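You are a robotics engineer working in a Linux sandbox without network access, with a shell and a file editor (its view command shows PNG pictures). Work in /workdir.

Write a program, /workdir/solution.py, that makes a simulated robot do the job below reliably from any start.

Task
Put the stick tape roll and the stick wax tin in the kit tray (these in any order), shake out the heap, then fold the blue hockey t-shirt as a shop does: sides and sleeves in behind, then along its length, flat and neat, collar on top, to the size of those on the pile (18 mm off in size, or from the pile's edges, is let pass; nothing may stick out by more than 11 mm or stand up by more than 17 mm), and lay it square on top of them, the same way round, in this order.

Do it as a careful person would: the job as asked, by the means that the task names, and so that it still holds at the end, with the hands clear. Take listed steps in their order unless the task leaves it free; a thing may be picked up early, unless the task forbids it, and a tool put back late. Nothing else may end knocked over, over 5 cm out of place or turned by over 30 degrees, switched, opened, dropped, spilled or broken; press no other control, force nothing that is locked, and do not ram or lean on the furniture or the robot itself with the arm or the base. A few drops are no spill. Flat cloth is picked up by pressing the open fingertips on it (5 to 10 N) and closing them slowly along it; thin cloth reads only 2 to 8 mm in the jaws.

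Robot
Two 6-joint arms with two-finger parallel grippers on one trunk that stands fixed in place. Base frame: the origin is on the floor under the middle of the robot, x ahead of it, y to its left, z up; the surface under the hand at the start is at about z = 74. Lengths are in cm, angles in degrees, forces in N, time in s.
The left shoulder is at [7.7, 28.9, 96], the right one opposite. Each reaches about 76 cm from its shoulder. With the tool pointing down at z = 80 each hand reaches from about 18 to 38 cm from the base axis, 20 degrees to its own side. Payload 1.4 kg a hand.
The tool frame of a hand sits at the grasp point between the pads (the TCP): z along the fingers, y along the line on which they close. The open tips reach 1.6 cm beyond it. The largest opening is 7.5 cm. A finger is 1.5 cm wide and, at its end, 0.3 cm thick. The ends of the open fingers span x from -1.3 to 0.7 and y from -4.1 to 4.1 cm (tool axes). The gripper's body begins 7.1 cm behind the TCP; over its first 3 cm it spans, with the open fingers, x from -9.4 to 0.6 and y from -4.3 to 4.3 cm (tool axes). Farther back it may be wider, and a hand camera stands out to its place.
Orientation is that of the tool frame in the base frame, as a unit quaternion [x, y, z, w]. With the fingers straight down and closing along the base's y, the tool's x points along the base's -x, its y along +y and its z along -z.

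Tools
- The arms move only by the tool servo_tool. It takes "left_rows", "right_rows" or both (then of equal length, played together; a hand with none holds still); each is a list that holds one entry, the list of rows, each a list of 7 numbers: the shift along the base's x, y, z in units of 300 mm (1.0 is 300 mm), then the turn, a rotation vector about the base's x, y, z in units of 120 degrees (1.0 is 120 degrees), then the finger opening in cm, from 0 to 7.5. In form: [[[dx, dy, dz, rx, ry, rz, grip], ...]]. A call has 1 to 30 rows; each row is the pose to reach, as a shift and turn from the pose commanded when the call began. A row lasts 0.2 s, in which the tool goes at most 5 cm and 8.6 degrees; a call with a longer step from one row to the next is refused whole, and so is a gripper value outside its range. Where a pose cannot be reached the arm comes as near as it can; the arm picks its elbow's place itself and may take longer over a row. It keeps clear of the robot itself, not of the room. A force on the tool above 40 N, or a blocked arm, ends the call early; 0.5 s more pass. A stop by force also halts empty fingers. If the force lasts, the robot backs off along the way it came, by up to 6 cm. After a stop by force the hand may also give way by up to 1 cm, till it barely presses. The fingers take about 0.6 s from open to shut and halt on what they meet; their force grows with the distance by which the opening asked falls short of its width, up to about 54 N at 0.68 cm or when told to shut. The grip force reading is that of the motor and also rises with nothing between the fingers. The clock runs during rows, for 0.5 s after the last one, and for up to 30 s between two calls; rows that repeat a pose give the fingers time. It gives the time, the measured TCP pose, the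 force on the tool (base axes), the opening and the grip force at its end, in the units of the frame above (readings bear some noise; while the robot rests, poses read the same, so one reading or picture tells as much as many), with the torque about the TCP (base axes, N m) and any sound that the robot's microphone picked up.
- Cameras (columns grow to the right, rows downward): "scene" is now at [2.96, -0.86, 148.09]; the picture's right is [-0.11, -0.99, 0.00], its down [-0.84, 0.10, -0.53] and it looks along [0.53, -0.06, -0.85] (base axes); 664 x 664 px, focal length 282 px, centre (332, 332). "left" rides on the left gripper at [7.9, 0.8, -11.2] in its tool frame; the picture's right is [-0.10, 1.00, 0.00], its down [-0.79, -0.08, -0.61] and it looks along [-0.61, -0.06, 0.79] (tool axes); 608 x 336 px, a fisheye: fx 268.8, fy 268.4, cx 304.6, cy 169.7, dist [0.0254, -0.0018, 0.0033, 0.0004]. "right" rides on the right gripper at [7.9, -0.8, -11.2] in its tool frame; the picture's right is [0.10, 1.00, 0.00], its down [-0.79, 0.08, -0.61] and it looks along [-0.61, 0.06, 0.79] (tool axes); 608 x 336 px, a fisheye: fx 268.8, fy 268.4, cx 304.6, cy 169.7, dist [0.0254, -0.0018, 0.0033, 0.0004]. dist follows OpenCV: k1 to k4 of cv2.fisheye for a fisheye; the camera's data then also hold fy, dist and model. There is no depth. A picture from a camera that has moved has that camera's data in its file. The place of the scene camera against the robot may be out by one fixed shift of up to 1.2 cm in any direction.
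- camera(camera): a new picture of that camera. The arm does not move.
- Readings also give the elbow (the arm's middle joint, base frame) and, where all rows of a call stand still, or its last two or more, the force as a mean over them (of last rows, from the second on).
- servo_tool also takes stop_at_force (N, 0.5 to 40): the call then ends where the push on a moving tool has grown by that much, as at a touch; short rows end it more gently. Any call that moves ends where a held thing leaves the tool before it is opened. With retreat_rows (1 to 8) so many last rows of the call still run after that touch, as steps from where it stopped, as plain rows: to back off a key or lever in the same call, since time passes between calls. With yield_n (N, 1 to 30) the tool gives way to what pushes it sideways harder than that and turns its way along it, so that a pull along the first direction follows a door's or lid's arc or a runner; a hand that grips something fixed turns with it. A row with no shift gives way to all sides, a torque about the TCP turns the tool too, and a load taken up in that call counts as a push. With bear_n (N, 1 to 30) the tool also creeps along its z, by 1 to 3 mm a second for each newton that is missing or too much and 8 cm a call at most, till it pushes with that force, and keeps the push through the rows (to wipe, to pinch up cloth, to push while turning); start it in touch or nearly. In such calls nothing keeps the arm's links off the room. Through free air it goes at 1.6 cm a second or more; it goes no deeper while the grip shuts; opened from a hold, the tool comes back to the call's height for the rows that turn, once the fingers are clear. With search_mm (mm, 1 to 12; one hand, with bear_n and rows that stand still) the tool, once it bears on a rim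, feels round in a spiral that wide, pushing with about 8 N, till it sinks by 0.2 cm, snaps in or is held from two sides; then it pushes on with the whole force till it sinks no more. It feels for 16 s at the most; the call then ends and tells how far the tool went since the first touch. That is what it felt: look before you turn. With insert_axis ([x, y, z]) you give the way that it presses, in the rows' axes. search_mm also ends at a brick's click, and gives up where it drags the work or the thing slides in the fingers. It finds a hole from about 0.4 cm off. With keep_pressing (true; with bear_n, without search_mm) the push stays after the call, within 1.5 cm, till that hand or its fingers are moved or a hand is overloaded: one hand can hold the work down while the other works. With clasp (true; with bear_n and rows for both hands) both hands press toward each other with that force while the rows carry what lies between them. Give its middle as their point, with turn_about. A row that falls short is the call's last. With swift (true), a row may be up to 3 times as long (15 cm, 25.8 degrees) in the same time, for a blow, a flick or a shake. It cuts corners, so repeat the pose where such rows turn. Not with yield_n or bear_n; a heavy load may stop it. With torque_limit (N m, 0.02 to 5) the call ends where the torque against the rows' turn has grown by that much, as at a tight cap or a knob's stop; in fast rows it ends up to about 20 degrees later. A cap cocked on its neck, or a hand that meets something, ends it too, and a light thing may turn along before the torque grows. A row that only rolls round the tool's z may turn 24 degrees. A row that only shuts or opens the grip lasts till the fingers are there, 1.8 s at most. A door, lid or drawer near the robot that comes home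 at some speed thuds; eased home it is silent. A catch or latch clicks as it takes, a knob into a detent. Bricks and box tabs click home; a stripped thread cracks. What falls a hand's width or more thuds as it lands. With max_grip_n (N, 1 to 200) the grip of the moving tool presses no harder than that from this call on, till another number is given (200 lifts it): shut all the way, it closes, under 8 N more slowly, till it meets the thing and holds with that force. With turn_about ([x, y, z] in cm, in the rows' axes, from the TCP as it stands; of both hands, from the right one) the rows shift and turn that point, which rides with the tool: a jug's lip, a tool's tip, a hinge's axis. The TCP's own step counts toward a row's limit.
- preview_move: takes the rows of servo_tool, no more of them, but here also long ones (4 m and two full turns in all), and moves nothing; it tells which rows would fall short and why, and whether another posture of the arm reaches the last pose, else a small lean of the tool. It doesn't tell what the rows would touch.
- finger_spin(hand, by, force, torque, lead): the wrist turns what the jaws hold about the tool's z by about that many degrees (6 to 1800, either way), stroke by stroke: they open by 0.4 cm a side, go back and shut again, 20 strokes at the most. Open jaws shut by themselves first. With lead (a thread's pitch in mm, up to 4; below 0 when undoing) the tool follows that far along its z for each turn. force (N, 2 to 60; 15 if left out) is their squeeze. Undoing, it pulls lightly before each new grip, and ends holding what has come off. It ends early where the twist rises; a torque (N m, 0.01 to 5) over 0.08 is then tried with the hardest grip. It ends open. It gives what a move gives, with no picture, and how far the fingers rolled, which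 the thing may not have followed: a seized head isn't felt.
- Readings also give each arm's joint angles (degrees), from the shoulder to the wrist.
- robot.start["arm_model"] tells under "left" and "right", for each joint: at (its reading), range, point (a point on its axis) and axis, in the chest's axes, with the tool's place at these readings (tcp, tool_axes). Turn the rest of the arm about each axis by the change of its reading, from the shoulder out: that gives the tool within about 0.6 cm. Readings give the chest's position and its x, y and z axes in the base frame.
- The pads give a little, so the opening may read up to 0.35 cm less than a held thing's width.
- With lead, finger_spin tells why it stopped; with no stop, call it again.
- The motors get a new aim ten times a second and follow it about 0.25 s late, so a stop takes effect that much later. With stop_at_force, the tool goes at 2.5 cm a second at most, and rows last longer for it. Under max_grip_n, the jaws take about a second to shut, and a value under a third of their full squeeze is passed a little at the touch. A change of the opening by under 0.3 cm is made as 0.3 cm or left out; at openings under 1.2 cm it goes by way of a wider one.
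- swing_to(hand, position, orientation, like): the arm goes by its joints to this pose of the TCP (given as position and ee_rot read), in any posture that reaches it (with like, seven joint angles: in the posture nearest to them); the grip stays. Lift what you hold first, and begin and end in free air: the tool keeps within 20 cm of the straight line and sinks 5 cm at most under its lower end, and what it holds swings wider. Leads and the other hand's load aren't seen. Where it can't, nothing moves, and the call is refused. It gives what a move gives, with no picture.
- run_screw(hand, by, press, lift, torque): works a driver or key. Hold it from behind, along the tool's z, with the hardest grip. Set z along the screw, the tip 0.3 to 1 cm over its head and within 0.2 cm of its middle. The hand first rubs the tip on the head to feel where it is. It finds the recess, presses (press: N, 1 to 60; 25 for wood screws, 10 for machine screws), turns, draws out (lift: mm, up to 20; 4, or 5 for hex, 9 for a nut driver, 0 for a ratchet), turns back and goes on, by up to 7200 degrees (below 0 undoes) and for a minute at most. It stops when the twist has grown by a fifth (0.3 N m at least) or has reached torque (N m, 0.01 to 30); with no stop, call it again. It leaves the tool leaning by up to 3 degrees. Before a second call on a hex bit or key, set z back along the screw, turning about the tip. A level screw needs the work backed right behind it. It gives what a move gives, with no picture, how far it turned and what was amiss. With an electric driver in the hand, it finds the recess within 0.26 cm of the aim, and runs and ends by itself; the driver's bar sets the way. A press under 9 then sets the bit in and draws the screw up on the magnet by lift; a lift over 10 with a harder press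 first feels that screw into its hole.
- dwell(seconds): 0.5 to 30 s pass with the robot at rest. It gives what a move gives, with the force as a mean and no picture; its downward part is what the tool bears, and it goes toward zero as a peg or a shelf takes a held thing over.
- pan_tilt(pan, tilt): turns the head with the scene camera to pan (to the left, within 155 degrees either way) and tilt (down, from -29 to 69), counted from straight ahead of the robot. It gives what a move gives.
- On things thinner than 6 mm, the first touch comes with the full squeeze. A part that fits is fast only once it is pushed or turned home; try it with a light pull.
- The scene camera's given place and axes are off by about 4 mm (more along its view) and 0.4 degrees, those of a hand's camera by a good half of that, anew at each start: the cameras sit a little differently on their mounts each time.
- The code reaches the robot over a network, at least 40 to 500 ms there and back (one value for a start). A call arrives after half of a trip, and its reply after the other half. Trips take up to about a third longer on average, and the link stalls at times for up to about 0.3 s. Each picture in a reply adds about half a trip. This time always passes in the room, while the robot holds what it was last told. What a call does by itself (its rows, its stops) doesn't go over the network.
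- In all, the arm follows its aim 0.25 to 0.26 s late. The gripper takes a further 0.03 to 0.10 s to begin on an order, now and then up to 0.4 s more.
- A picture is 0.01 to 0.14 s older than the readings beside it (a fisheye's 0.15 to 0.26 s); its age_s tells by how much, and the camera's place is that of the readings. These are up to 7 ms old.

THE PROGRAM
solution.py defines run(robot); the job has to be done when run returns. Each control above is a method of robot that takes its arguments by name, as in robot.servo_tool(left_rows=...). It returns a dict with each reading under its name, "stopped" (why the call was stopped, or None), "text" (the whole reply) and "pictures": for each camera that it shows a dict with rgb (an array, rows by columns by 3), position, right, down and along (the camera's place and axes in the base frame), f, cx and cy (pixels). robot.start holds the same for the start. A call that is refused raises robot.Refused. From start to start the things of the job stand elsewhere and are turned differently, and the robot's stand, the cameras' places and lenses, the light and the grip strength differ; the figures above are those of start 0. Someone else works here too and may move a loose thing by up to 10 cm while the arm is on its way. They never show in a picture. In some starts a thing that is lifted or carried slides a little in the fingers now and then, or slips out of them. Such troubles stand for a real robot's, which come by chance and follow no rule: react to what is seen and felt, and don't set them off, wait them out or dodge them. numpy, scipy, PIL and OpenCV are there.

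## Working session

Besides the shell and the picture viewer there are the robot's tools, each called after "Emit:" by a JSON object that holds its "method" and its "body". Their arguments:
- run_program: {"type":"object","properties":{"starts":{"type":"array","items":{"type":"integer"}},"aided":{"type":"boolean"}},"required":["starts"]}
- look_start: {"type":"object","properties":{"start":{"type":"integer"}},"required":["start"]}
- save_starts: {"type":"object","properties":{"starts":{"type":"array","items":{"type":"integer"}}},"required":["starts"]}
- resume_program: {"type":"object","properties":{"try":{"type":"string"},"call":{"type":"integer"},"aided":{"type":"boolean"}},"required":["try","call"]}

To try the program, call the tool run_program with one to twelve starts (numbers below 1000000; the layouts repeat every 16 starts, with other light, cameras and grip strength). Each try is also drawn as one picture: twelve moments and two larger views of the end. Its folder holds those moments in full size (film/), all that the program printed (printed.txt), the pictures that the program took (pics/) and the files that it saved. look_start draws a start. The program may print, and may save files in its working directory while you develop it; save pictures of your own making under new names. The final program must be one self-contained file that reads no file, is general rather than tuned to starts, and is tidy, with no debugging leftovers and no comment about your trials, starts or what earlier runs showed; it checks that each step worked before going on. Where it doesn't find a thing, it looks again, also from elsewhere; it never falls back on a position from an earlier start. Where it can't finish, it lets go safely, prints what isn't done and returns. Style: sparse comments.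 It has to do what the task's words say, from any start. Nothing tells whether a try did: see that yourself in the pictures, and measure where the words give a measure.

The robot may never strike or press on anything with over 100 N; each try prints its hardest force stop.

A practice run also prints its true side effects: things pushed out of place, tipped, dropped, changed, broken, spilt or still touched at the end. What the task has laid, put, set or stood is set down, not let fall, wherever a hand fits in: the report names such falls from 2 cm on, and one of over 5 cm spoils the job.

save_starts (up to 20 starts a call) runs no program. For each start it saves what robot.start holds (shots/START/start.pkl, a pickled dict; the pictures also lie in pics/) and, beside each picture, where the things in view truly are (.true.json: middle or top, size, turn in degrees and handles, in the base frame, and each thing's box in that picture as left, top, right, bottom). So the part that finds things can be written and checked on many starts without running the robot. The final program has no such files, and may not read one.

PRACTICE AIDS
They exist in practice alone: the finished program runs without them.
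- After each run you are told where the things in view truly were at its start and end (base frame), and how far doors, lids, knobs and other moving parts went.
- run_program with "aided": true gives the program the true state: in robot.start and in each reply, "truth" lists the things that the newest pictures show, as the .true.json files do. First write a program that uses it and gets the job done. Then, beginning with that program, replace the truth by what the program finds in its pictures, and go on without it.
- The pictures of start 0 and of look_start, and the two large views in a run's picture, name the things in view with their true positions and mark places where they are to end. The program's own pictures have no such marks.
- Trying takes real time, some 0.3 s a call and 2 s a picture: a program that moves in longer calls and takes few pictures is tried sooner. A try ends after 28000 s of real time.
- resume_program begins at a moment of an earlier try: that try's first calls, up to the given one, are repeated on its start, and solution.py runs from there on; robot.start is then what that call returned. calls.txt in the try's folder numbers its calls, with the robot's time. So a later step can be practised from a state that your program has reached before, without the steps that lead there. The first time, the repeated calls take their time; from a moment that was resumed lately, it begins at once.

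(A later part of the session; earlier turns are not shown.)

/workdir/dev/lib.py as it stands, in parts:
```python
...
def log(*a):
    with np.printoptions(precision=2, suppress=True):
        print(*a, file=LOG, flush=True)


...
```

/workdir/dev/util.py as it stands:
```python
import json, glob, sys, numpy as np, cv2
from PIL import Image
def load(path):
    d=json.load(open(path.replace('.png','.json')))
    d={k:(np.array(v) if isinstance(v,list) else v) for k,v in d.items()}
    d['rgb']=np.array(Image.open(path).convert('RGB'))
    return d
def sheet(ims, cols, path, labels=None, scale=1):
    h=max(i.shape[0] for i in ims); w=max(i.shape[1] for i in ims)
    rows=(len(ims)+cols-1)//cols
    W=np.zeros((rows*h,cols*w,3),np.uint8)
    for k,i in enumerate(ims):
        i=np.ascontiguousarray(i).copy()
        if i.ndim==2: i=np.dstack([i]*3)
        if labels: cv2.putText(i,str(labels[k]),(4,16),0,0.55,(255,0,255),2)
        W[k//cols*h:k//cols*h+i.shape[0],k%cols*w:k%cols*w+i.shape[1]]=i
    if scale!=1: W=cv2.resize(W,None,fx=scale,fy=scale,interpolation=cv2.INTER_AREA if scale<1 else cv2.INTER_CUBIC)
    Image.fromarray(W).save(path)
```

```bash
cd /workdir; for s in 1 2 3 11 15 18 0 5 6 8 10 13; do echo "== $s: $(grep -E '^things  ' runs/008_start$s/log.txt | cut -c1-32) .. $(grep real= runs/008_start$s/log.txt | tail -1 | cut -c1-32)"; done; for s in 1 2 3 11 15 18; do echo == $s; grep -E 'closed|!|HELD|back|Error' runs/008_start$s/log.txt | sed -E 's/pos \[.*\] cmd.*F/F/' | cut -c1-150; done; SKIP=4 FLOW=1 ONLY=scene RES=0.3 BOX="(12,85,-85,10)" PICK="[0,1,2,3,4,5,6,7]" python3 dev/show.py 6 runs/008_start{1,2,3,11,15,18}
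```

```text
== 1: things   t=65.1 real=146 left po .. laid     t=198.2 real=1668 right
== 2: things   t=53.2 real=138 left po .. laid     t=183.4 real=1599 right
== 3: things   t=53.3 real=131 left po .. laid     t=184.6 real=1599 right
== 11: things   t=79.3 real=193 left po .. laid     t=206.7 real=1812 right
== 15: things   t=59.1 real=144 left po .. laid     t=168.0 real=1402 right
== 18: things   t=50.5 real=136 left po .. laid     t=166.5 real=1646 right
== 0: things   t=82.0 real=192 left po .. closed   t=99.0 real=588 right p
== 5: things   t=125.6 real=257 left p .. taut     t=291.1 real=2190 right
== 6: things   t=107.9 real=229 left p .. closed   t=123.9 real=700 right 
== 8: things   t=62.2 real=156 left po .. taut     t=206.4 real=2239 right
== 10: things   t=59.4 real=151 left po .. bear     t=66.4 real=284 right p
== 13: things   t=55.4 real=131 left po .. taut     t=193.9 real=2018 right
== 1
closed   t=75.0 real=436 right F [-5.0, 1.7, 8.0] w 0.27 gf 58.7 
closed   t=88.6 real=784 right F [2.2, 1.1, 8.5] w 0.19 gf 41.5 
closed   t=107.4 real=1035 right F [-0.7, 1.9, 8.2] w 0.17 gf 58.6 
closed   t=124.5 real=1186 right F [0.8, 1.0, 8.2] w 0.2 gf 56.0 
closed   t=145.5 real=1293 right F [1.1, 0.7, 3.4] w 0.19 gf 59.1 
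closed   t=180.7 real=1519 right F [1.3, 1.3, 7.8] w 0.36 gf 8.5 
  HELD up right w 0.32 hemR 14.9
  HELD over right w 0.32 hemR 12.3
== 2
closed   t=67.3 real=528 right F [2.4, -0.2, 9.3] w 0.33 gf 12.5 
closed   t=85.0 real=1015 right F [-4.7, -3.3, 7.5] w 0.28 gf 53.1 
closed   t=102.9 real=1228 right F [2.7, 0.5, 7.7] w 0.23 gf 44.8 
closed   t=120.3 real=1334 right F [1.7, 0.7, 8.0] w 0.2 gf 53.0 
   ! None [('left hand out of reach, approached as far as the arm can', 'row 24 (row 24: the arm would meet the other arm; short by 0.6 cm and 1.0 deg
closed   t=144.3 real=1516 left F [-2.2, 3.6, 3.5] w 0.0 gf 40.5 
closed   t=144.3 real=1516 right F [4.1, -3.0, 7.5] w 0.33 gf 53.0 
   ! stopped in row 4 (right hand): the arm was blocked (forearm on the other arm); the commanded pose is now the measured one []
  HELD lifted left w 0.0 hemL 14.8
  HELD lifted right w 0.33 hemR 2.2
back 4.500591606723347
   ! stopped in row 3 (right hand): the arm was blocked; the commanded pose is now the measured one []
   ! None [('right hand out of reach, approached as far as the arm can', "row 1 (row 1: the arm would meet the robot's body; short by 0.6 cm and 0.0 d
   ! None [('right hand out of reach, approached as far as the arm can', "row 1 (row 1: the arm would meet the robot's body; short by 0.0 cm and 0.0 d
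closed   t=165.7 real=1579 right F [0.6, -0.9, 1.3] w 0.0 gf 39.4 
  HELD up right w 0.0 hemL 31.8
  HELD over right w 0.0 slvR 47.0
== 3
closed   t=61.9 real=346 right F [2.7, -0.2, 7.8] w 0.25 gf 57.1 
closed   t=73.2 real=649 right F [-4.6, -2.3, 7.9] w 0.27 gf 56.8 
closed   t=94.5 real=955 right F [-1.0, -0.2, 6.3] w 0.0 gf 5.4 
closed   t=110.8 real=1076 right F [1.2, -0.5, 8.4] w 0.21 gf 56.8 
closed   t=135.7 real=1227 right F [1.8, 1.3, 6.7] w 0.4 gf 6.0 
  HELD lifted right w 0.17 hemL 14.2
back 13.675582742028716
closed   t=167.7 real=1454 right F [-0.7, 0.4, 6.3] w 0.4 gf 10.5 
  HELD up right w 0.36 hemR 13.9
  HELD over right w 0.36 hemR 12.7
== 11
   ! stopped in row 3 (left hand): the held thing left the tool; the commanded pose is now the measured one []
closed   t=89.1 real=401 right F [-5.2, 1.3, 5.9] w 0.29 gf 55.8 
closed   t=102.4 real=774 right F [-4.1, -3.4, 6.0] w 0.05 gf 56.1 
closed   t=121.4 real=1045 right F [2.2, 0.1, 6.8] w 0.2 gf 52.6 
closed   t=139.0 real=1213 right F [-0.9, -1.3, 9.0] w 0.23 gf 35.2 
closed   t=162.5 real=1432 right F [1.5, -0.1, 7.3] w 0.63 gf 9.6 
  HELD lifted right w 0.59 hemR 2.4
back 16.217984701005584
closed   t=188.3 real=1646 right F [-0.6, 0.3, 6.7] w 0.16 gf 56.2 
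  HELD up right w 0.16 slvL 17.4
  HELD over right w 0.14 slvL 18.6
== 15
closed   t=67.7 real=359 right F [2.8, -1.3, 9.1] w 0.28 gf 57.0 
closed   t=81.1 real=743 right F [1.7, 0.7, 8.8] w 0.3 gf 57.0 
closed   t=99.4 real=1084 right F [2.7, -1.0, 7.4] w 0.18 gf 56.0 
closed   t=116.6 real=1242 right F [0.2, -1.3, 6.1] w 0.25 gf 51.9 
   ! None [('right hand out of reach, approached as far as the arm can', "row 2 (row 2: the arm would meet the robot's body; short by 1.5 cm and 0.0 d
   ! None [('right hand out of reach, approached as far as the arm can', "row 1 (row 1: the arm would meet the robot's body; short by 4.3 cm and 0.0 d
   ! None [('right hand out of reach, approached as far as the arm can', "row 1 (row 1: the arm would meet the robot's body; short by 4.3 cm and 0.0 d
closed   t=128.5 real=1325 right F [0.0, -0.3, 0.1] w 0.0 gf 43.4 
  HELD lifted right w 0.0 hemL 25.3
back 0.9456450932582143
   ! None [('right hand out of reach, approached as far as the arm can', "row 1 (row 1: the arm would meet the robot's body; short by 2.5 cm and 0.0 d
   ! None [('right hand out of reach, approached as far as the arm can', "row 1 (row 1: the arm would meet the robot's body; short by 0.0 cm and 0.0 d
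   ! None [('right hand out of reach, approached as far as the arm can', "row 1 (row 1: the arm would meet the robot's body; short by 0.0 cm and 0.0 d
closed   t=152.2 real=1380 right F [-0.4, -0.6, 0.6] w 4.39 gf 0.0 
  HELD up right w 0.0 hemL 32.5
  HELD over right w 0.0 slvR 48.2
== 18
closed   t=59.5 real=360 right F [1.7, -0.8, 7.6] w 0.29 gf 50.2 
closed   t=71.3 real=763 right F [-4.9, -3.3, 6.2] w 0.26 gf 53.0 
closed   t=88.0 real=1036 right F [-1.0, 0.2, 8.3] w 0.16 gf 52.7 
closed   t=105.5 real=1228 right F [-1.2, -0.9, 8.8] w 0.29 gf 37.8 
closed   t=125.8 real=1345 right F [1.5, 1.5, 8.1] w 0.16 gf 52.5 
closed   t=152.9 real=1509 right F [1.9, 1.1, 7.6] w 0.26 gf 52.7 
  HELD up right w 0.26 hemL 16.6
  HELD over right w 0.26 hemL 16.1
```

View /workdir/v/a.png

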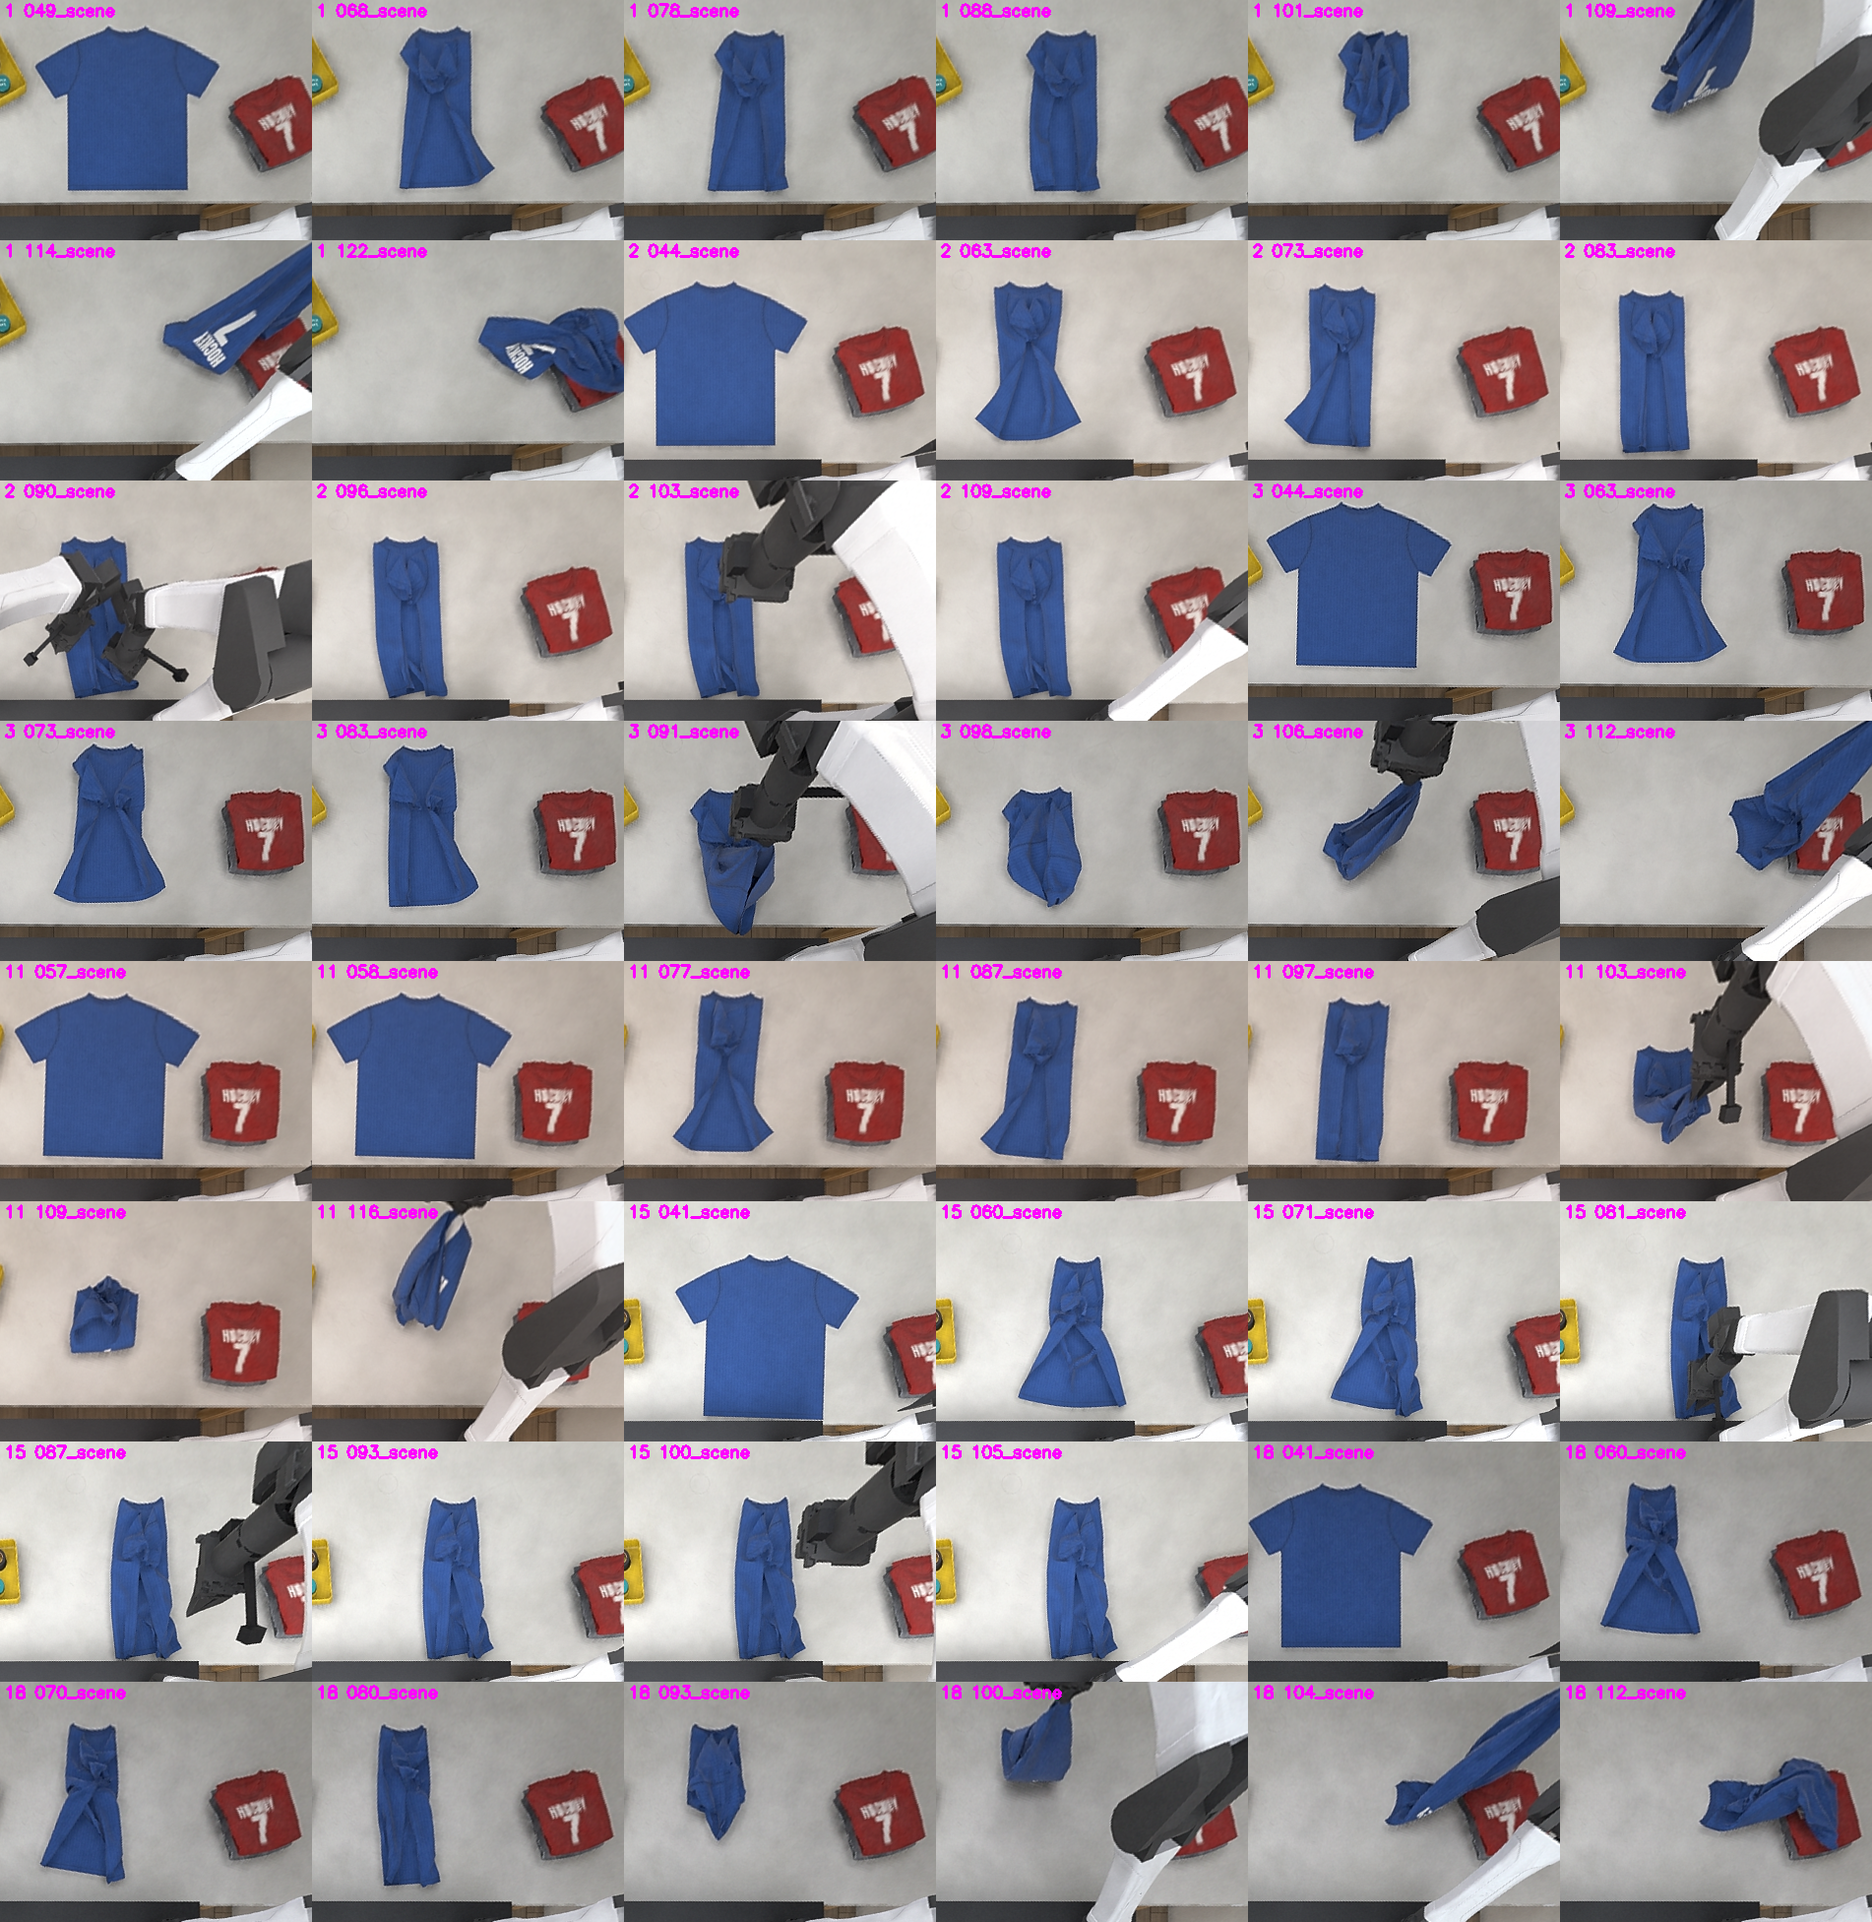

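```bash
cd /workdir; for s in 0 5 6 8 10 13; do echo == $s; grep -E 'closed|!|HELD|TAUT|taut|Error|^grab|stowed' runs/008_start$s/log.txt | sed -E 's/pos \[.*\] cmd.*F/F/; s/\(([0-9]+\.[0-9])[0-9]*, (-?[0-9]+)[.0-9]*/(\1 \2/' | cut -c1-130; done; FLOW=1 ONLY=scene RES=0.42 BOX="(10,90,-75,50)" PICK="[-9,-8,-7,-6,-5,-4,-3,-2,-1]" python3 dev/show.py 5 runs/008_start{5,8,13}
```

```text
== 0
stowed False
grab right [ 41.06 -24.05] -128.66204603566658 (4.1 51, 0)
closed   t=99.0 real=588 right F [-1.7, 0.6, 6.9] w 0.87 gf 32.3 
  HELD hang right w 0.8 slvR 8.1
  HELD streak right w 0.76 slvR 9.5
grab left [ 41.95 -34.04] -158.8951614150704 None
TypeError: 'NoneType' object is not subscriptable
== 5
stowed False
grab right [ 46.49 -25.14] 6.849519460623921 (0.0 6, 0)
   ! stopped in row 6 (right hand): the held thing left the tool; the commanded pose is now the measured one []
closed   t=135.9 real=612 right F [-0.9, 0.4, 5.1] w 1.29 gf 3.6 stopped in row 6 (right hand): the held thing left the tool; the 
  HELD hang right w 0.51 hemL 10.9
  HELD streak right w 0.5 hemL 15.8
grab left [ 45.3  -19.84] -108.47943129716015 (64.4 -68, 38)
closed   t=161.4 real=1111 left F [-3.3, 6.5, 5.7] w 0.19 gf 55.2 
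  HELD hang left w 0.19 neck 3.2
  HELD streak left w 0.18 neck 3.8
grab right [44.83  2.41] 101.01333473765587 (9.1 101, 5)
closed   t=192.3 real=1403 right F [-3.7, -3.1, 7.9] w 0.6 gf 19.1 
  HELD hang right w 0.44 hemR 1.9
  HELD streak right w 0.43 hemR 3.7
grab left [ 48.64 -15.03] -112.96710415961212 (60.9 -77, 38)
closed   t=217.6 real=1611 left F [-2.6, 4.6, 6.9] w 0.0 gf 37.4 
taut     t=228.8 real=1676 left F [2.1, -1.3, 1.6] w 0.0 gf 37.2 
taut     t=228.8 real=1676 right F [-3.0, 1.4, -3.5] w 0.41 gf 54.5 
TAUT 64.0 None
  HELD both left w 0.0 hemR 65.1
  HELD both right w 0.41 hemR 2.5
  HELD diag left w 0.0 hemR 63.3
  HELD diag right w 0.4 hemR 4.6
grab left [ 34.  -12.6] -90 (9.3 -90, 10)
closed   t=262.7 real=1896 left F [-1.5, 3.4, 4.2] w 0.22 gf 54.3 
  HELD pick B left w 0.22 hemR 3.3
grab right [ 50.3  -31.75] 1.4905928300705884 (0.3 1, 0)
closed   t=279.4 real=2097 right F [-1.6, 0.3, 7.2] w 0.55 gf 7.1 
   ! stopped in row 10 (left hand): the force on the tool changed by as much as was asked; the commanded pose now lies on the row'
taut     t=291.1 real=2190 left F [-3.2, -1.7, -2.2] w 0.2 gf 54.8 stopped in row 10 (left hand): the force on the tool changed by
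taut     t=291.1 real=2190 right F [-1.6, 4.2, -4.1] w 0.34 gf 54.7 stopped in row 10 (left hand): the force on the tool changed b
TAUT 37.04253265463187 stopped in row 10 (left hand): the force on the tool changed by as much as was asked; the commanded pose no
  HELD side left w 0.2 hemR 5.3
  HELD side right w 0.34 neck 11.9
  HELD laid left w 0.19 hemR 3.3
  HELD laid right w 0.33 neck 15.0
== 6
stowed False
grab right [ 44.66 -28.34] -105.31669870991145 (7.2 74, 0)
closed   t=123.9 real=700 right F [0.0, 0.5, 7.5] w 0.67 gf 16.3 
  HELD hang right w 0.62 slvL 3.6
  HELD streak right w 0.48 slvL 2.8
grab left [ 50.92 -18.93] -98.58693276238824 None
TypeError: 'NoneType' object is not subscriptable
== 8
stowed True
grab right [48.36 -6.67] 75.11573379203084 (4.6 75, 0)
closed   t=75.8 real=444 right F [3.1, 1.1, 7.7] w 0.44 gf 55.8 
  HELD hang right w 0.44 slvL 3.9
  HELD streak right w 0.44 slvL 3.7
grab left [ 31.9  -11.76] -65.92176790679399 (3.7 -65, 5)
closed   t=104.3 real=1234 left F [0.6, -1.5, 8.0] w 0.51 gf 10.6 
  HELD hang left w 0.48 hemL 9.1
  HELD streak left w 0.44 hemL 13.2
grab right [36.38 12.36] 73.46139893319311 (7.9 73, 10)
closed   t=134.0 real=1566 right F [-2.4, -3.0, 7.5] w 0.65 gf 10.7 
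  HELD hang right w 0.61 neck 2.6
  HELD streak right w 0.41 neck 4.7
grab left [ 43.71 -14.69] -84.65025910247104 (21.4 -84, 30)
closed   t=164.2 real=1814 left F [0.3, 0.0, 9.6] w 0.37 gf 15.7 
   ! stopped in row 9 (right hand): the force on the tool changed by as much as was asked; the commanded pose now lies on the row'
taut     t=174.3 real=1880 left F [-1.6, -3.2, -2.9] w 0.34 gf 12.7 stopped in row 9 (right hand): the force on the tool changed b
taut     t=174.3 real=1880 right F [2.6, 2.3, 1.1] w 0.41 gf 56.3 stopped in row 9 (right hand): the force on the tool changed by 
TAUT 51.59989492513696 stopped in row 9 (right hand): the force on the tool changed by as much as was asked; the commanded pose no
  HELD both left w 0.34 hemR 1.0
  HELD both right w 0.41 neck 7.4
  HELD diag left w 0.34 hemR 1.0
  HELD diag right w 0.41 neck 6.3
  HELD pick B left w 0.31 hemR 0.9
grab right [24.28 -1.26] -24.779045835778486 (8.2 -24, 0)
   ! None [('right hand out of reach, approached as far as the arm can', 'row 18 (row 18: the arm would meet the other arm; short 
closed   t=194.6 real=2115 right F [-0.4, -0.9, 0.1] w 0.0 gf 42.8 
taut     t=206.4 real=2239 left F [0.5, 0.1, -0.4] w 0.31 gf 11.8 
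taut     t=206.4 real=2239 right F [-1.4, 0.7, -3.0] w 0.0 gf 42.8 
TAUT 44.40720662234904 None
  HELD side left w 0.31 hemR 0.9
  HELD side right w 0.0 hemR 44.8
  HELD laid left w 0.31 hemR 1.1
  HELD laid right w 0.0 hemR 43.0
== 10
stowed True
grab right [ 32.49 -22.  ] -174.1714766260751 (1.0 5, 0)
== 13
stowed True
grab right [ 46.13 -17.45] 17.368818984152224 (0.0 17, 0)
closed   t=69.6 real=713 right F [-0.2, -0.2, 7.0] w 0.53 gf 53.1 
  HELD hang right w 0.49 neck 10.4
  HELD streak right w 0.46 neck 12.8
grab left [ 36.47 -25.69] -84.24387156212788 (29.5 -79, 38)
closed   t=98.7 real=1284 left F [-0.4, 2.0, 8.8] w 0.37 gf 8.6 
  HELD hang left w 0.37 hemL 2.9
  HELD streak left w 0.36 hemL 7.4
grab right [38.66  5.95] 92.25046558891155 (4.4 92, 0)
closed   t=127.8 real=1540 right F [1.4, 1.7, 7.8] w 0.44 gf 9.5 
  HELD hang right w 0.41 slvR 11.3
  HELD streak right w 0.39 slvR 12.7
grab left [ 47.35 -11.95] -129.50056091974946 (58.2 -99, 38)
closed   t=152.4 real=1711 left F [-2.3, 4.9, 8.2] w 0.31 gf 52.8 
   ! stopped in row 10 (left hand): the force on the tool changed by as much as was asked; the commanded pose now lies on the row'
taut     t=163.4 real=1762 left F [2.3, -6.3, 1.0] w 0.31 gf 52.4 stopped in row 10 (left hand): the force on the tool changed by 
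taut     t=163.4 real=1762 right F [-0.1, 3.5, 1.3] w 0.42 gf 9.0 stopped in row 10 (left hand): the force on the tool changed by 
TAUT 57.451694488293604 stopped in row 10 (left hand): the force on the tool changed by as much as was asked; the commanded pose n
  HELD both left w 0.31 hemL 1.8
  HELD both right w 0.42 slvR 12.4
  HELD diag left w 0.31 hemL 1.8
  HELD diag right w 0.37 slvR 7.4
  HELD pick B left w 0.31 hemL 1.8
grab right [24.62  5.16] 60.74030068218898 (0.1 60, 0)
   ! None [('right hand out of reach, approached as far as the arm can', 'row 17 (row 17: the arm would meet the other arm; short 
closed   t=182.1 real=1922 right F [0.4, -0.6, 1.4] w 0.0 gf 40.9 
taut     t=193.9 real=2018 left F [1.4, -2.0, 1.4] w 0.29 gf 53.1 
taut     t=193.9 real=2018 right F [1.2, 0.1, 1.6] w 0.0 gf 40.6 
TAUT 44.40720662234904 None
  HELD side left w 0.29 hemL 1.8
  HELD side right w 0.0 hemL 44.4
  HELD laid left w 0.27 hemL 2.1
  HELD laid right w 0.0 hemL 44.2
```

View /workdir/v/a.png

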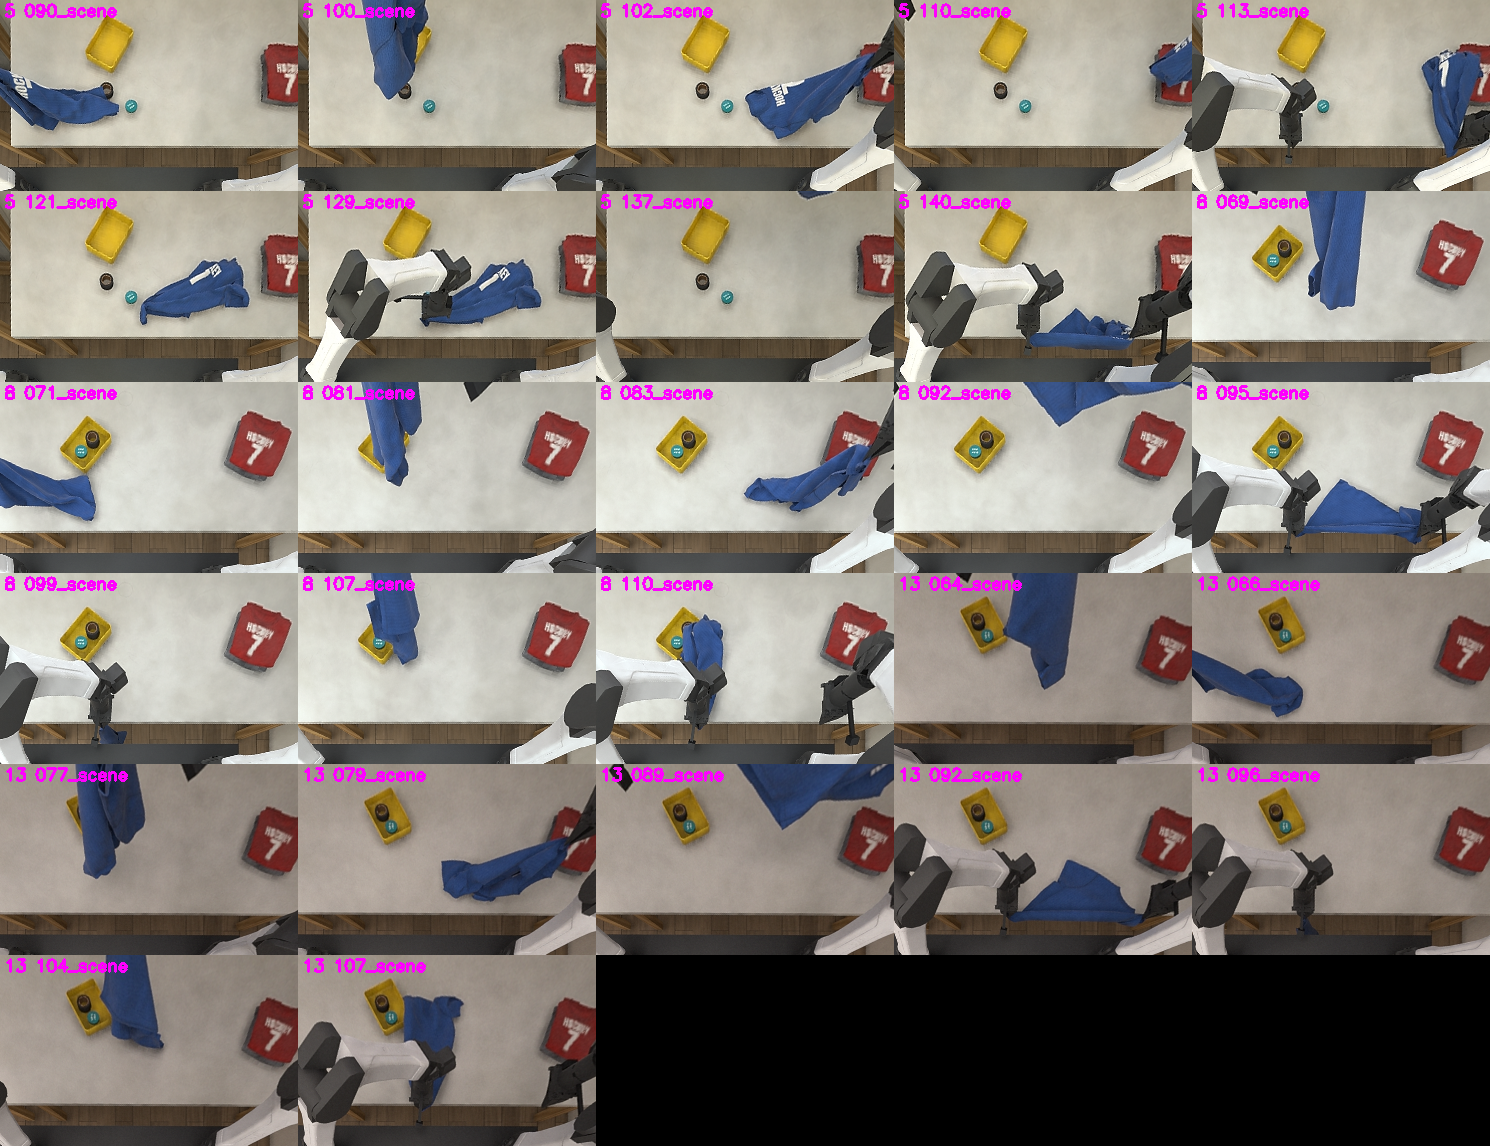

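View /workdir/runs/008_start11/film.png

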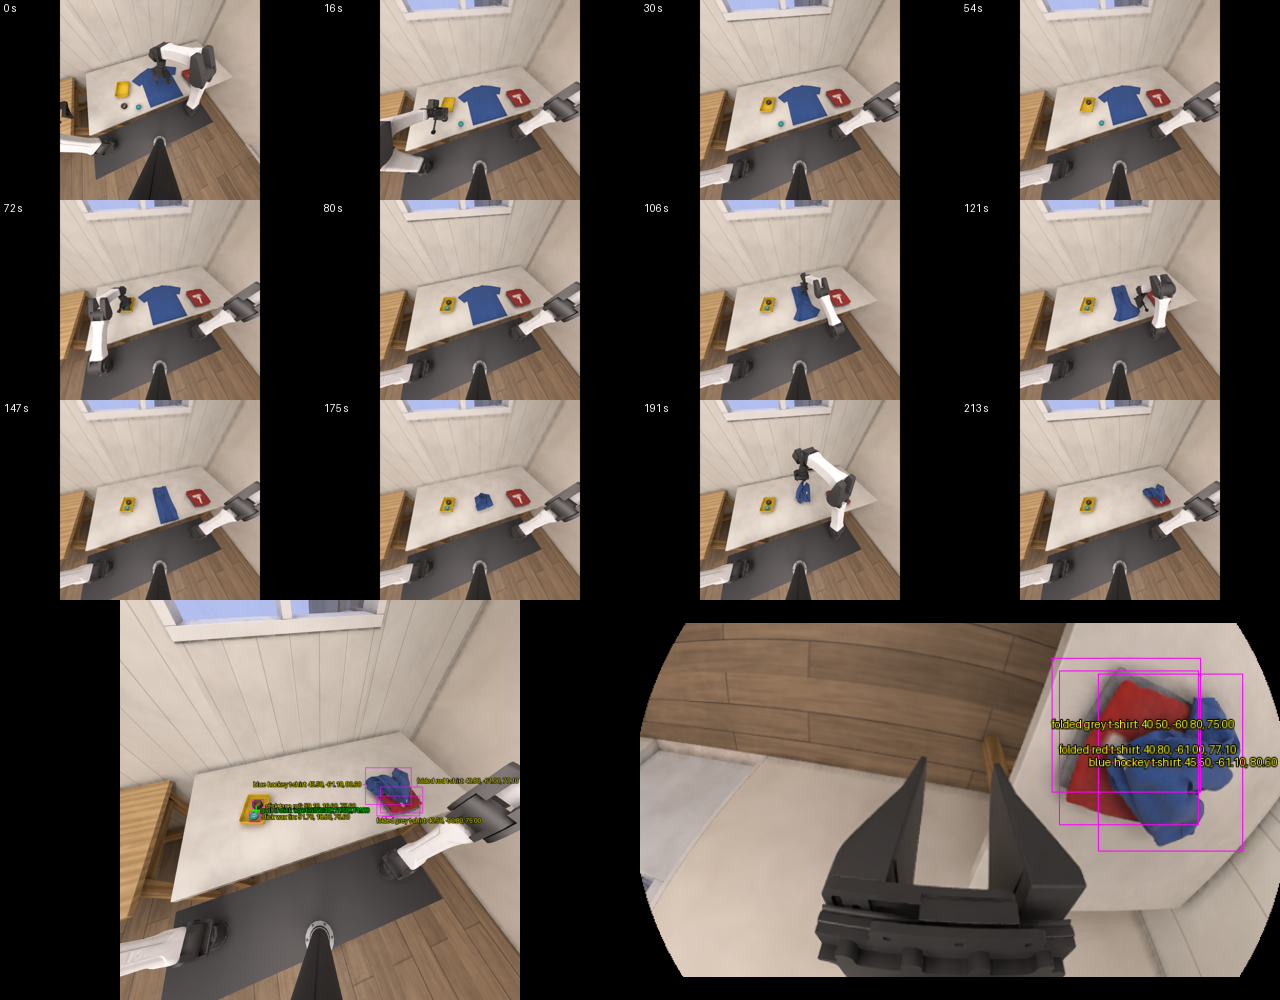

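```bash
cd /workdir; for s in 0 5 6 11; do echo == $s; sed -n '1,/stowed/p' runs/008_start$s/log.txt | cut -c1-170 | head -14; done; ls -la --time-style=full-iso runs/008_start10/pics | sed -n '4,8p'; nproc; uptime
```

```text
== 0
things [61.27  3.25 13.  ] {'tape roll': array([42.3 , 22.85]), 'wax tin': array([42.3 , -1.02])}
tape roll left [42.3  22.85] [3.5 2.2] take [ 0.56 -0.11 -0.82] put [ 0.53 -0.22 -0.82]
  seen [41.44 23.51] miss [-0.6   0.94]
  seen [41.49 23.55] miss [ 0.13 -0.17]
gripped  t=21.5 real=52 left pos [41.08, 23.67, 76.28] cmd [41.25 23.73 76.38] F [-1.5, 0.3, 1.3] w 5.61 gf 16.8 
  tray [61.27  3.25 13.  ] [59.86  3.63 10.5 ]
put      t=30.7 real=77 left pos [62.38, 6.54, 76.84] cmd [62.61  6.67 76.69] F [-4.3, 2.1, 0.7] w 5.61 gf 16.2 
things [61.41  3.59 13.5 ] {'tape roll': array([64.11,  6.18]), 'wax tin': array([42.3 , -1.02])}
wax tin left [42.3  -1.02] [-4.  0.] take [ 0.32 -0.27 -0.91] put [ 0.37 -0.2  -0.91]
  seen [41.32 -0.43] miss [-0.69  0.6 ]
gripped  t=52.9 real=115 left pos [40.93, -0.17, 76.13] cmd [41.22 -0.08 75.93] F [-1.9, 0.8, 1.3] w 4.9 gf 16.2 
  tray [61.41  3.59 13.5 ] [60.28  4.06 11.  ]
put      t=61.1 real=137 left pos [55.46, 3.71, 76.86] cmd [55.97  3.67 76.69] F [-0.3, 0.0, 0.0] w 4.9 gf 16.4 
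things [61.44  3.52 13.  ] {'tape roll': array([64.02,  6.15]), 'wax tin': None}
== 5
things [ 70.14   4.12 -29.5 ] {'tape roll': array([51.38,  5.22]), 'wax tin': array([44.53, -4.86])}
tape roll left [51.38  5.22] [-1.  -2.2] take [ 0.62 -0.34 -0.71] put [ 0.7  -0.31 -0.64]
things [ 70.22   4.1  -29.  ] {'tape roll': array([51.38,  5.22]), 'wax tin': array([44.53, -4.89])}
tape roll left [51.38  5.22] [-1.  -2.2] take [ 0.62 -0.34 -0.71] put [ 0.7  -0.31 -0.64]
things [ 70.14   4.11 -29.5 ] {'tape roll': array([51.38,  5.22]), 'wax tin': array([44.53, -4.86])}
tape roll left [51.38  5.22] [-1.  -2.2] take [ 0.62 -0.34 -0.71] put [ 0.7  -0.31 -0.64]
things [ 70.22   4.1  -29.  ] {'tape roll': array([51.38,  5.22]), 'wax tin': array([44.54, -4.84])}
tape roll left [51.38  5.22] [-1.  -2.2] take [ 0.62 -0.34 -0.71] put [ 0.7  -0.31 -0.64]
things [ 70.14   4.11 -30.  ] {'tape roll': array([51.31,  5.22]), 'wax tin': array([44.53, -4.86])}
tape roll left [51.31  5.22] [-1.  -2.2] take [ 0.62 -0.34 -0.71] put [ 0.7  -0.31 -0.64]
things [ 70.22   4.11 -29.  ] {'tape roll': array([51.38,  5.22]), 'wax tin': array([44.54, -4.84])}
tape roll left [51.38  5.22] [-1.  -2.2] take [ 0.62 -0.34 -0.71] put [ 0.7  -0.31 -0.64]
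things [ 70.23   4.01 -30.  ] {'tape roll': array([51.38,  5.22]), 'wax tin': array([44.54, -4.84])}
tape roll left [51.38  5.22] [-1.  -2.2] take [ 0.62 -0.34 -0.71] put [ 0.7  -0.31 -0.64]
== 6
things [64.66 14.92  9.5 ] {'tape roll': array([49.34, 11.74]), 'wax tin': array([38.05, -4.77])}
tape roll left [49.34 11.74] [2.5 0. ] take [ 0.53 -0.22 -0.82] put [ 0.56 -0.13 -0.82]
things [64.75 14.91  9.5 ] {'tape roll': array([49.58, 11.86]), 'wax tin': array([38.05, -4.77])}
tape roll left [49.58 11.86] [2.5 0. ] take [ 0.53 -0.22 -0.82] put [ 0.56 -0.13 -0.82]
things [64.75 14.91  9.5 ] {'tape roll': array([49.58, 11.86]), 'wax tin': array([38.05, -4.77])}
tape roll left [49.58 11.86] [2.5 0. ] take [ 0.53 -0.22 -0.82] put [ 0.56 -0.13 -0.82]
things [64.75 14.91  9.5 ] {'tape roll': array([49.58, 11.86]), 'wax tin': array([38.05, -4.77])}
tape roll left [49.58 11.86] [2.5 0. ] take [ 0.53 -0.22 -0.82] put [ 0.56 -0.13 -0.82]
things [64.75 14.91  9.5 ] {'tape roll': array([49.58, 11.86]), 'wax tin': array([38.05, -4.77])}
tape roll left [49.58 11.86] [2.5 0. ] take [ 0.53 -0.22 -0.82] put [ 0.56 -0.13 -0.82]
things [64.66 14.92  9.5 ] {'tape roll': array([49.46, 11.8 ]), 'wax tin': array([38.05, -4.77])}
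tape roll left [49.46 11.8 ] [2.5 0. ] take [ 0.53 -0.22 -0.82] put [ 0.56 -0.13 -0.82]
things [64.75 14.92 10.  ] {'tape roll': array([49.58, 11.86]), 'wax tin': array([38.02, -4.77])}
tape roll left [49.58 11.86] [2.5 0. ] take [ 0.53 -0.22 -0.82] put [ 0.56 -0.13 -0.82]
== 11
things [ 56.66  17.38 -18.  ] {'tape roll': array([37.08, 20.18]), 'wax tin': array([30.38,  7.69])}
tape roll left [37.08 20.18] [4. 0.] take [ 0.33 -0.1  -0.94] put [ 0.33 -0.08 -0.94]
  seen [36.26 20.75] miss [-0.78 -0.04]
gripped  t=14.8 real=36 left pos [36.15, 20.44, 76.17] cmd [35.83 20.29 75.88] F [0.1, 0.0, 0.9] w 5.54 gf 16.4 
  tray [ 56.66  17.38 -18.  ] [ 54.97  17.75 -15.5 ]
put      t=22.4 real=59 left pos [57.83, 16.98, 77.09] cmd [57.76 16.59 76.48] F [0.6, 0.0, 0.7] w 5.51 gf 17.1 
things [ 56.74  17.24 -18.  ] {'tape roll': array([59.29, 16.18]), 'wax tin': array([30.34,  7.64])}
wax tin left [30.34  7.64] [-5.  0.] take [ 0.  0. -1.] put [ 0.  0. -1.]
  seen [29.7   8.41] miss [-0.75  0.63]
gripped  t=40.7 real=101 left pos [29.69, 8.68, 76.02] cmd [29.37  8.47 75.89] F [-0.8, 0.5, 0.4] w 4.79 gf 16.7 
   ! stopped in row 3 (left hand): the held thing left the tool; the commanded pose is now the measured one []
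  tray [ 56.74  17.24 -18.  ] [ 55.52  17.71 -17.  ]
things [ 56.73  17.24 -18.  ] {'tape roll': array([59.22, 16.21]), 'wax tin': array([30.98,  6.91])}
wax tin left [30.98  6.91] [-5.  0.] take [ 0.  0. -1.] put [ 0.  0. -1.]
-rw-r--r-- 1 agent agent    273 1970-01-01 00:00:00.000000000 +0000 000_left.json
-rw-r--r-- 1 agent agent 237327 1970-01-01 00:00:00.000000000 +0000 000_left.png
-rw-r--r-- 1 agent agent    272 1970-01-01 00:00:00.000000000 +0000 000_right.json
-rw-r--r-- 1 agent agent 265687 1970-01-01 00:00:00.000000000 +0000 000_right.png
-rw-r--r-- 1 agent agent    196 1970-01-01 00:00:00.000000000 +0000 000_scene.json
2
 20:30:08 up  1:42,  0 users,  load average: 0.05, 0.01, 0.00
```

```bash
cd /workdir; python3 - <<'E'
import glob,re
rows=[]
for f in sorted(glob.glob('runs/008_start*/log.txt')):
    st={}
    for l in open(f):
        m=re.match(r'(near|bear|closed)\s+t=([\d.]+) real=(\d+) (\w+) pos \[(.*?)\] cmd \[(.*?)\] F \[(.*?)\] w ([\d.]+) gf ([\d.]+)',l)
        if not m: continue
        k,t,_,h,pos,cmd,F,w,gf=m.groups()
        st[k,h]=(float(t),float(pos.split(',')[2]),float(F.split(',')[2]),float(w),float(gf))
        if k=='closed':
            n,b,c=st['near',h],st['bear',h],st['closed',h]
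            rows.append((round(c[0]-b[0],1),c[3],c[4],round(b[0]-n[0],1),n[1],b[1],c[1],b[2],c[2],f[14:16]))
for r in sorted(rows)[::2]: print(r)
E
sed -n 1,400p runs/008_start1/calls.txt | sed -n '44,52p' | cut -c1-260
```

```text
(1.4, 4.39, 0.0, 1.0, 84.48, 84.4, 84.27, 0.4, 0.6, '15')
(2.1, 0.0, 42.8, 2.0, 86.05, 84.57, 83.67, 0.7, 0.1, '8/')
(2.2, 0.19, 41.5, 2.1, 76.6, 75.6, 75.61, 7.1, 8.5, '1/')
(2.2, 0.27, 56.8, 1.7, 76.48, 75.74, 75.65, 5.9, 7.9, '3/')
(2.3, 0.16, 52.5, 1.8, 76.86, 75.99, 75.93, 5.5, 8.1, '18')
(2.4, 0.0, 40.9, 1.8, 88.01, 86.6, 84.54, 0.9, 1.4, '13')
(2.6, 0.0, 39.4, 0.8, 82.73, 82.63, 81.96, -0.4, 1.3, '2/')
(2.6, 0.2, 53.0, 1.9, 76.76, 75.7, 75.83, 10.4, 8.0, '2/')
(2.6, 0.26, 53.0, 1.8, 76.54, 76.45, 76.42, 6.4, 6.2, '18')
(2.8, 0.2, 52.6, 1.9, 76.79, 75.66, 75.72, 5.9, 6.8, '11')
(2.9, 0.05, 56.1, 1.9, 76.46, 75.77, 75.64, 4.6, 6.0, '11')
(2.9, 0.18, 56.0, 2.0, 77.03, 76.04, 75.84, 2.5, 7.4, '15')
(3.0, 0.22, 54.3, 2.0, 76.82, 76.62, 76.59, 7.5, 4.2, '5/')
(3.0, 0.29, 37.8, 1.7, 76.83, 75.94, 75.94, 8.1, 8.8, '18')
(3.1, 0.16, 56.2, 2.0, 77.32, 76.44, 76.28, 7.6, 6.7, '11')
(3.2, 0.0, 37.4, 2.0, 76.81, 76.76, 76.61, 6.2, 6.9, '5/')
(3.2, 1.29, 3.6, 2.0, 78.47, 78.19, 77.9, 6.3, 5.1, '5/')
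(3.4, 0.3, 57.0, 2.0, 77.21, 75.82, 75.76, 5.5, 8.8, '15')
(5.0, 0.44, 55.8, 1.9, 77.92, 76.24, 76.0, 1.9, 7.7, '8/')
(7.2, 0.4, 6.0, 1.7, 76.74, 75.75, 75.73, 2.5, 6.7, '3/')
(7.7, 0.55, 7.1, 2.0, 77.58, 76.45, 76.14, 4.7, 7.2, '5/')
(7.8, 0.4, 10.5, 1.7, 77.28, 76.25, 75.88, 1.5, 6.3, '3/')
(7.9, 0.37, 8.6, 1.8, 76.51, 76.56, 76.44, 9.5, 8.8, '13')
(8.2, 0.44, 9.5, 1.8, 77.79, 76.15, 75.9, 0.7, 7.8, '13')
(8.4, 0.28, 53.1, 1.8, 76.64, 76.35, 76.35, 7.3, 7.5, '2/')
(8.4, 0.51, 10.6, 1.9, 76.94, 76.01, 76.05, 8.3, 8.0, '8/')
(8.5, 0.65, 10.7, 1.9, 77.64, 76.51, 76.48, 6.0, 7.5, '8/')
(9.2, 0.63, 9.6, 1.9, 77.16, 76.19, 76.0, 2.6, 7.3, '11')
44 80.3 s servo_tool
45 81.7 s servo_tool
46 84.3 s servo_tool
47 86.4 s servo_tool
48 88.6 s servo_tool
49 91.8 s servo_tool
50 93.1 s servo_tool
51 94.4 s servo_tool
52 98.7 s servo_tool
```

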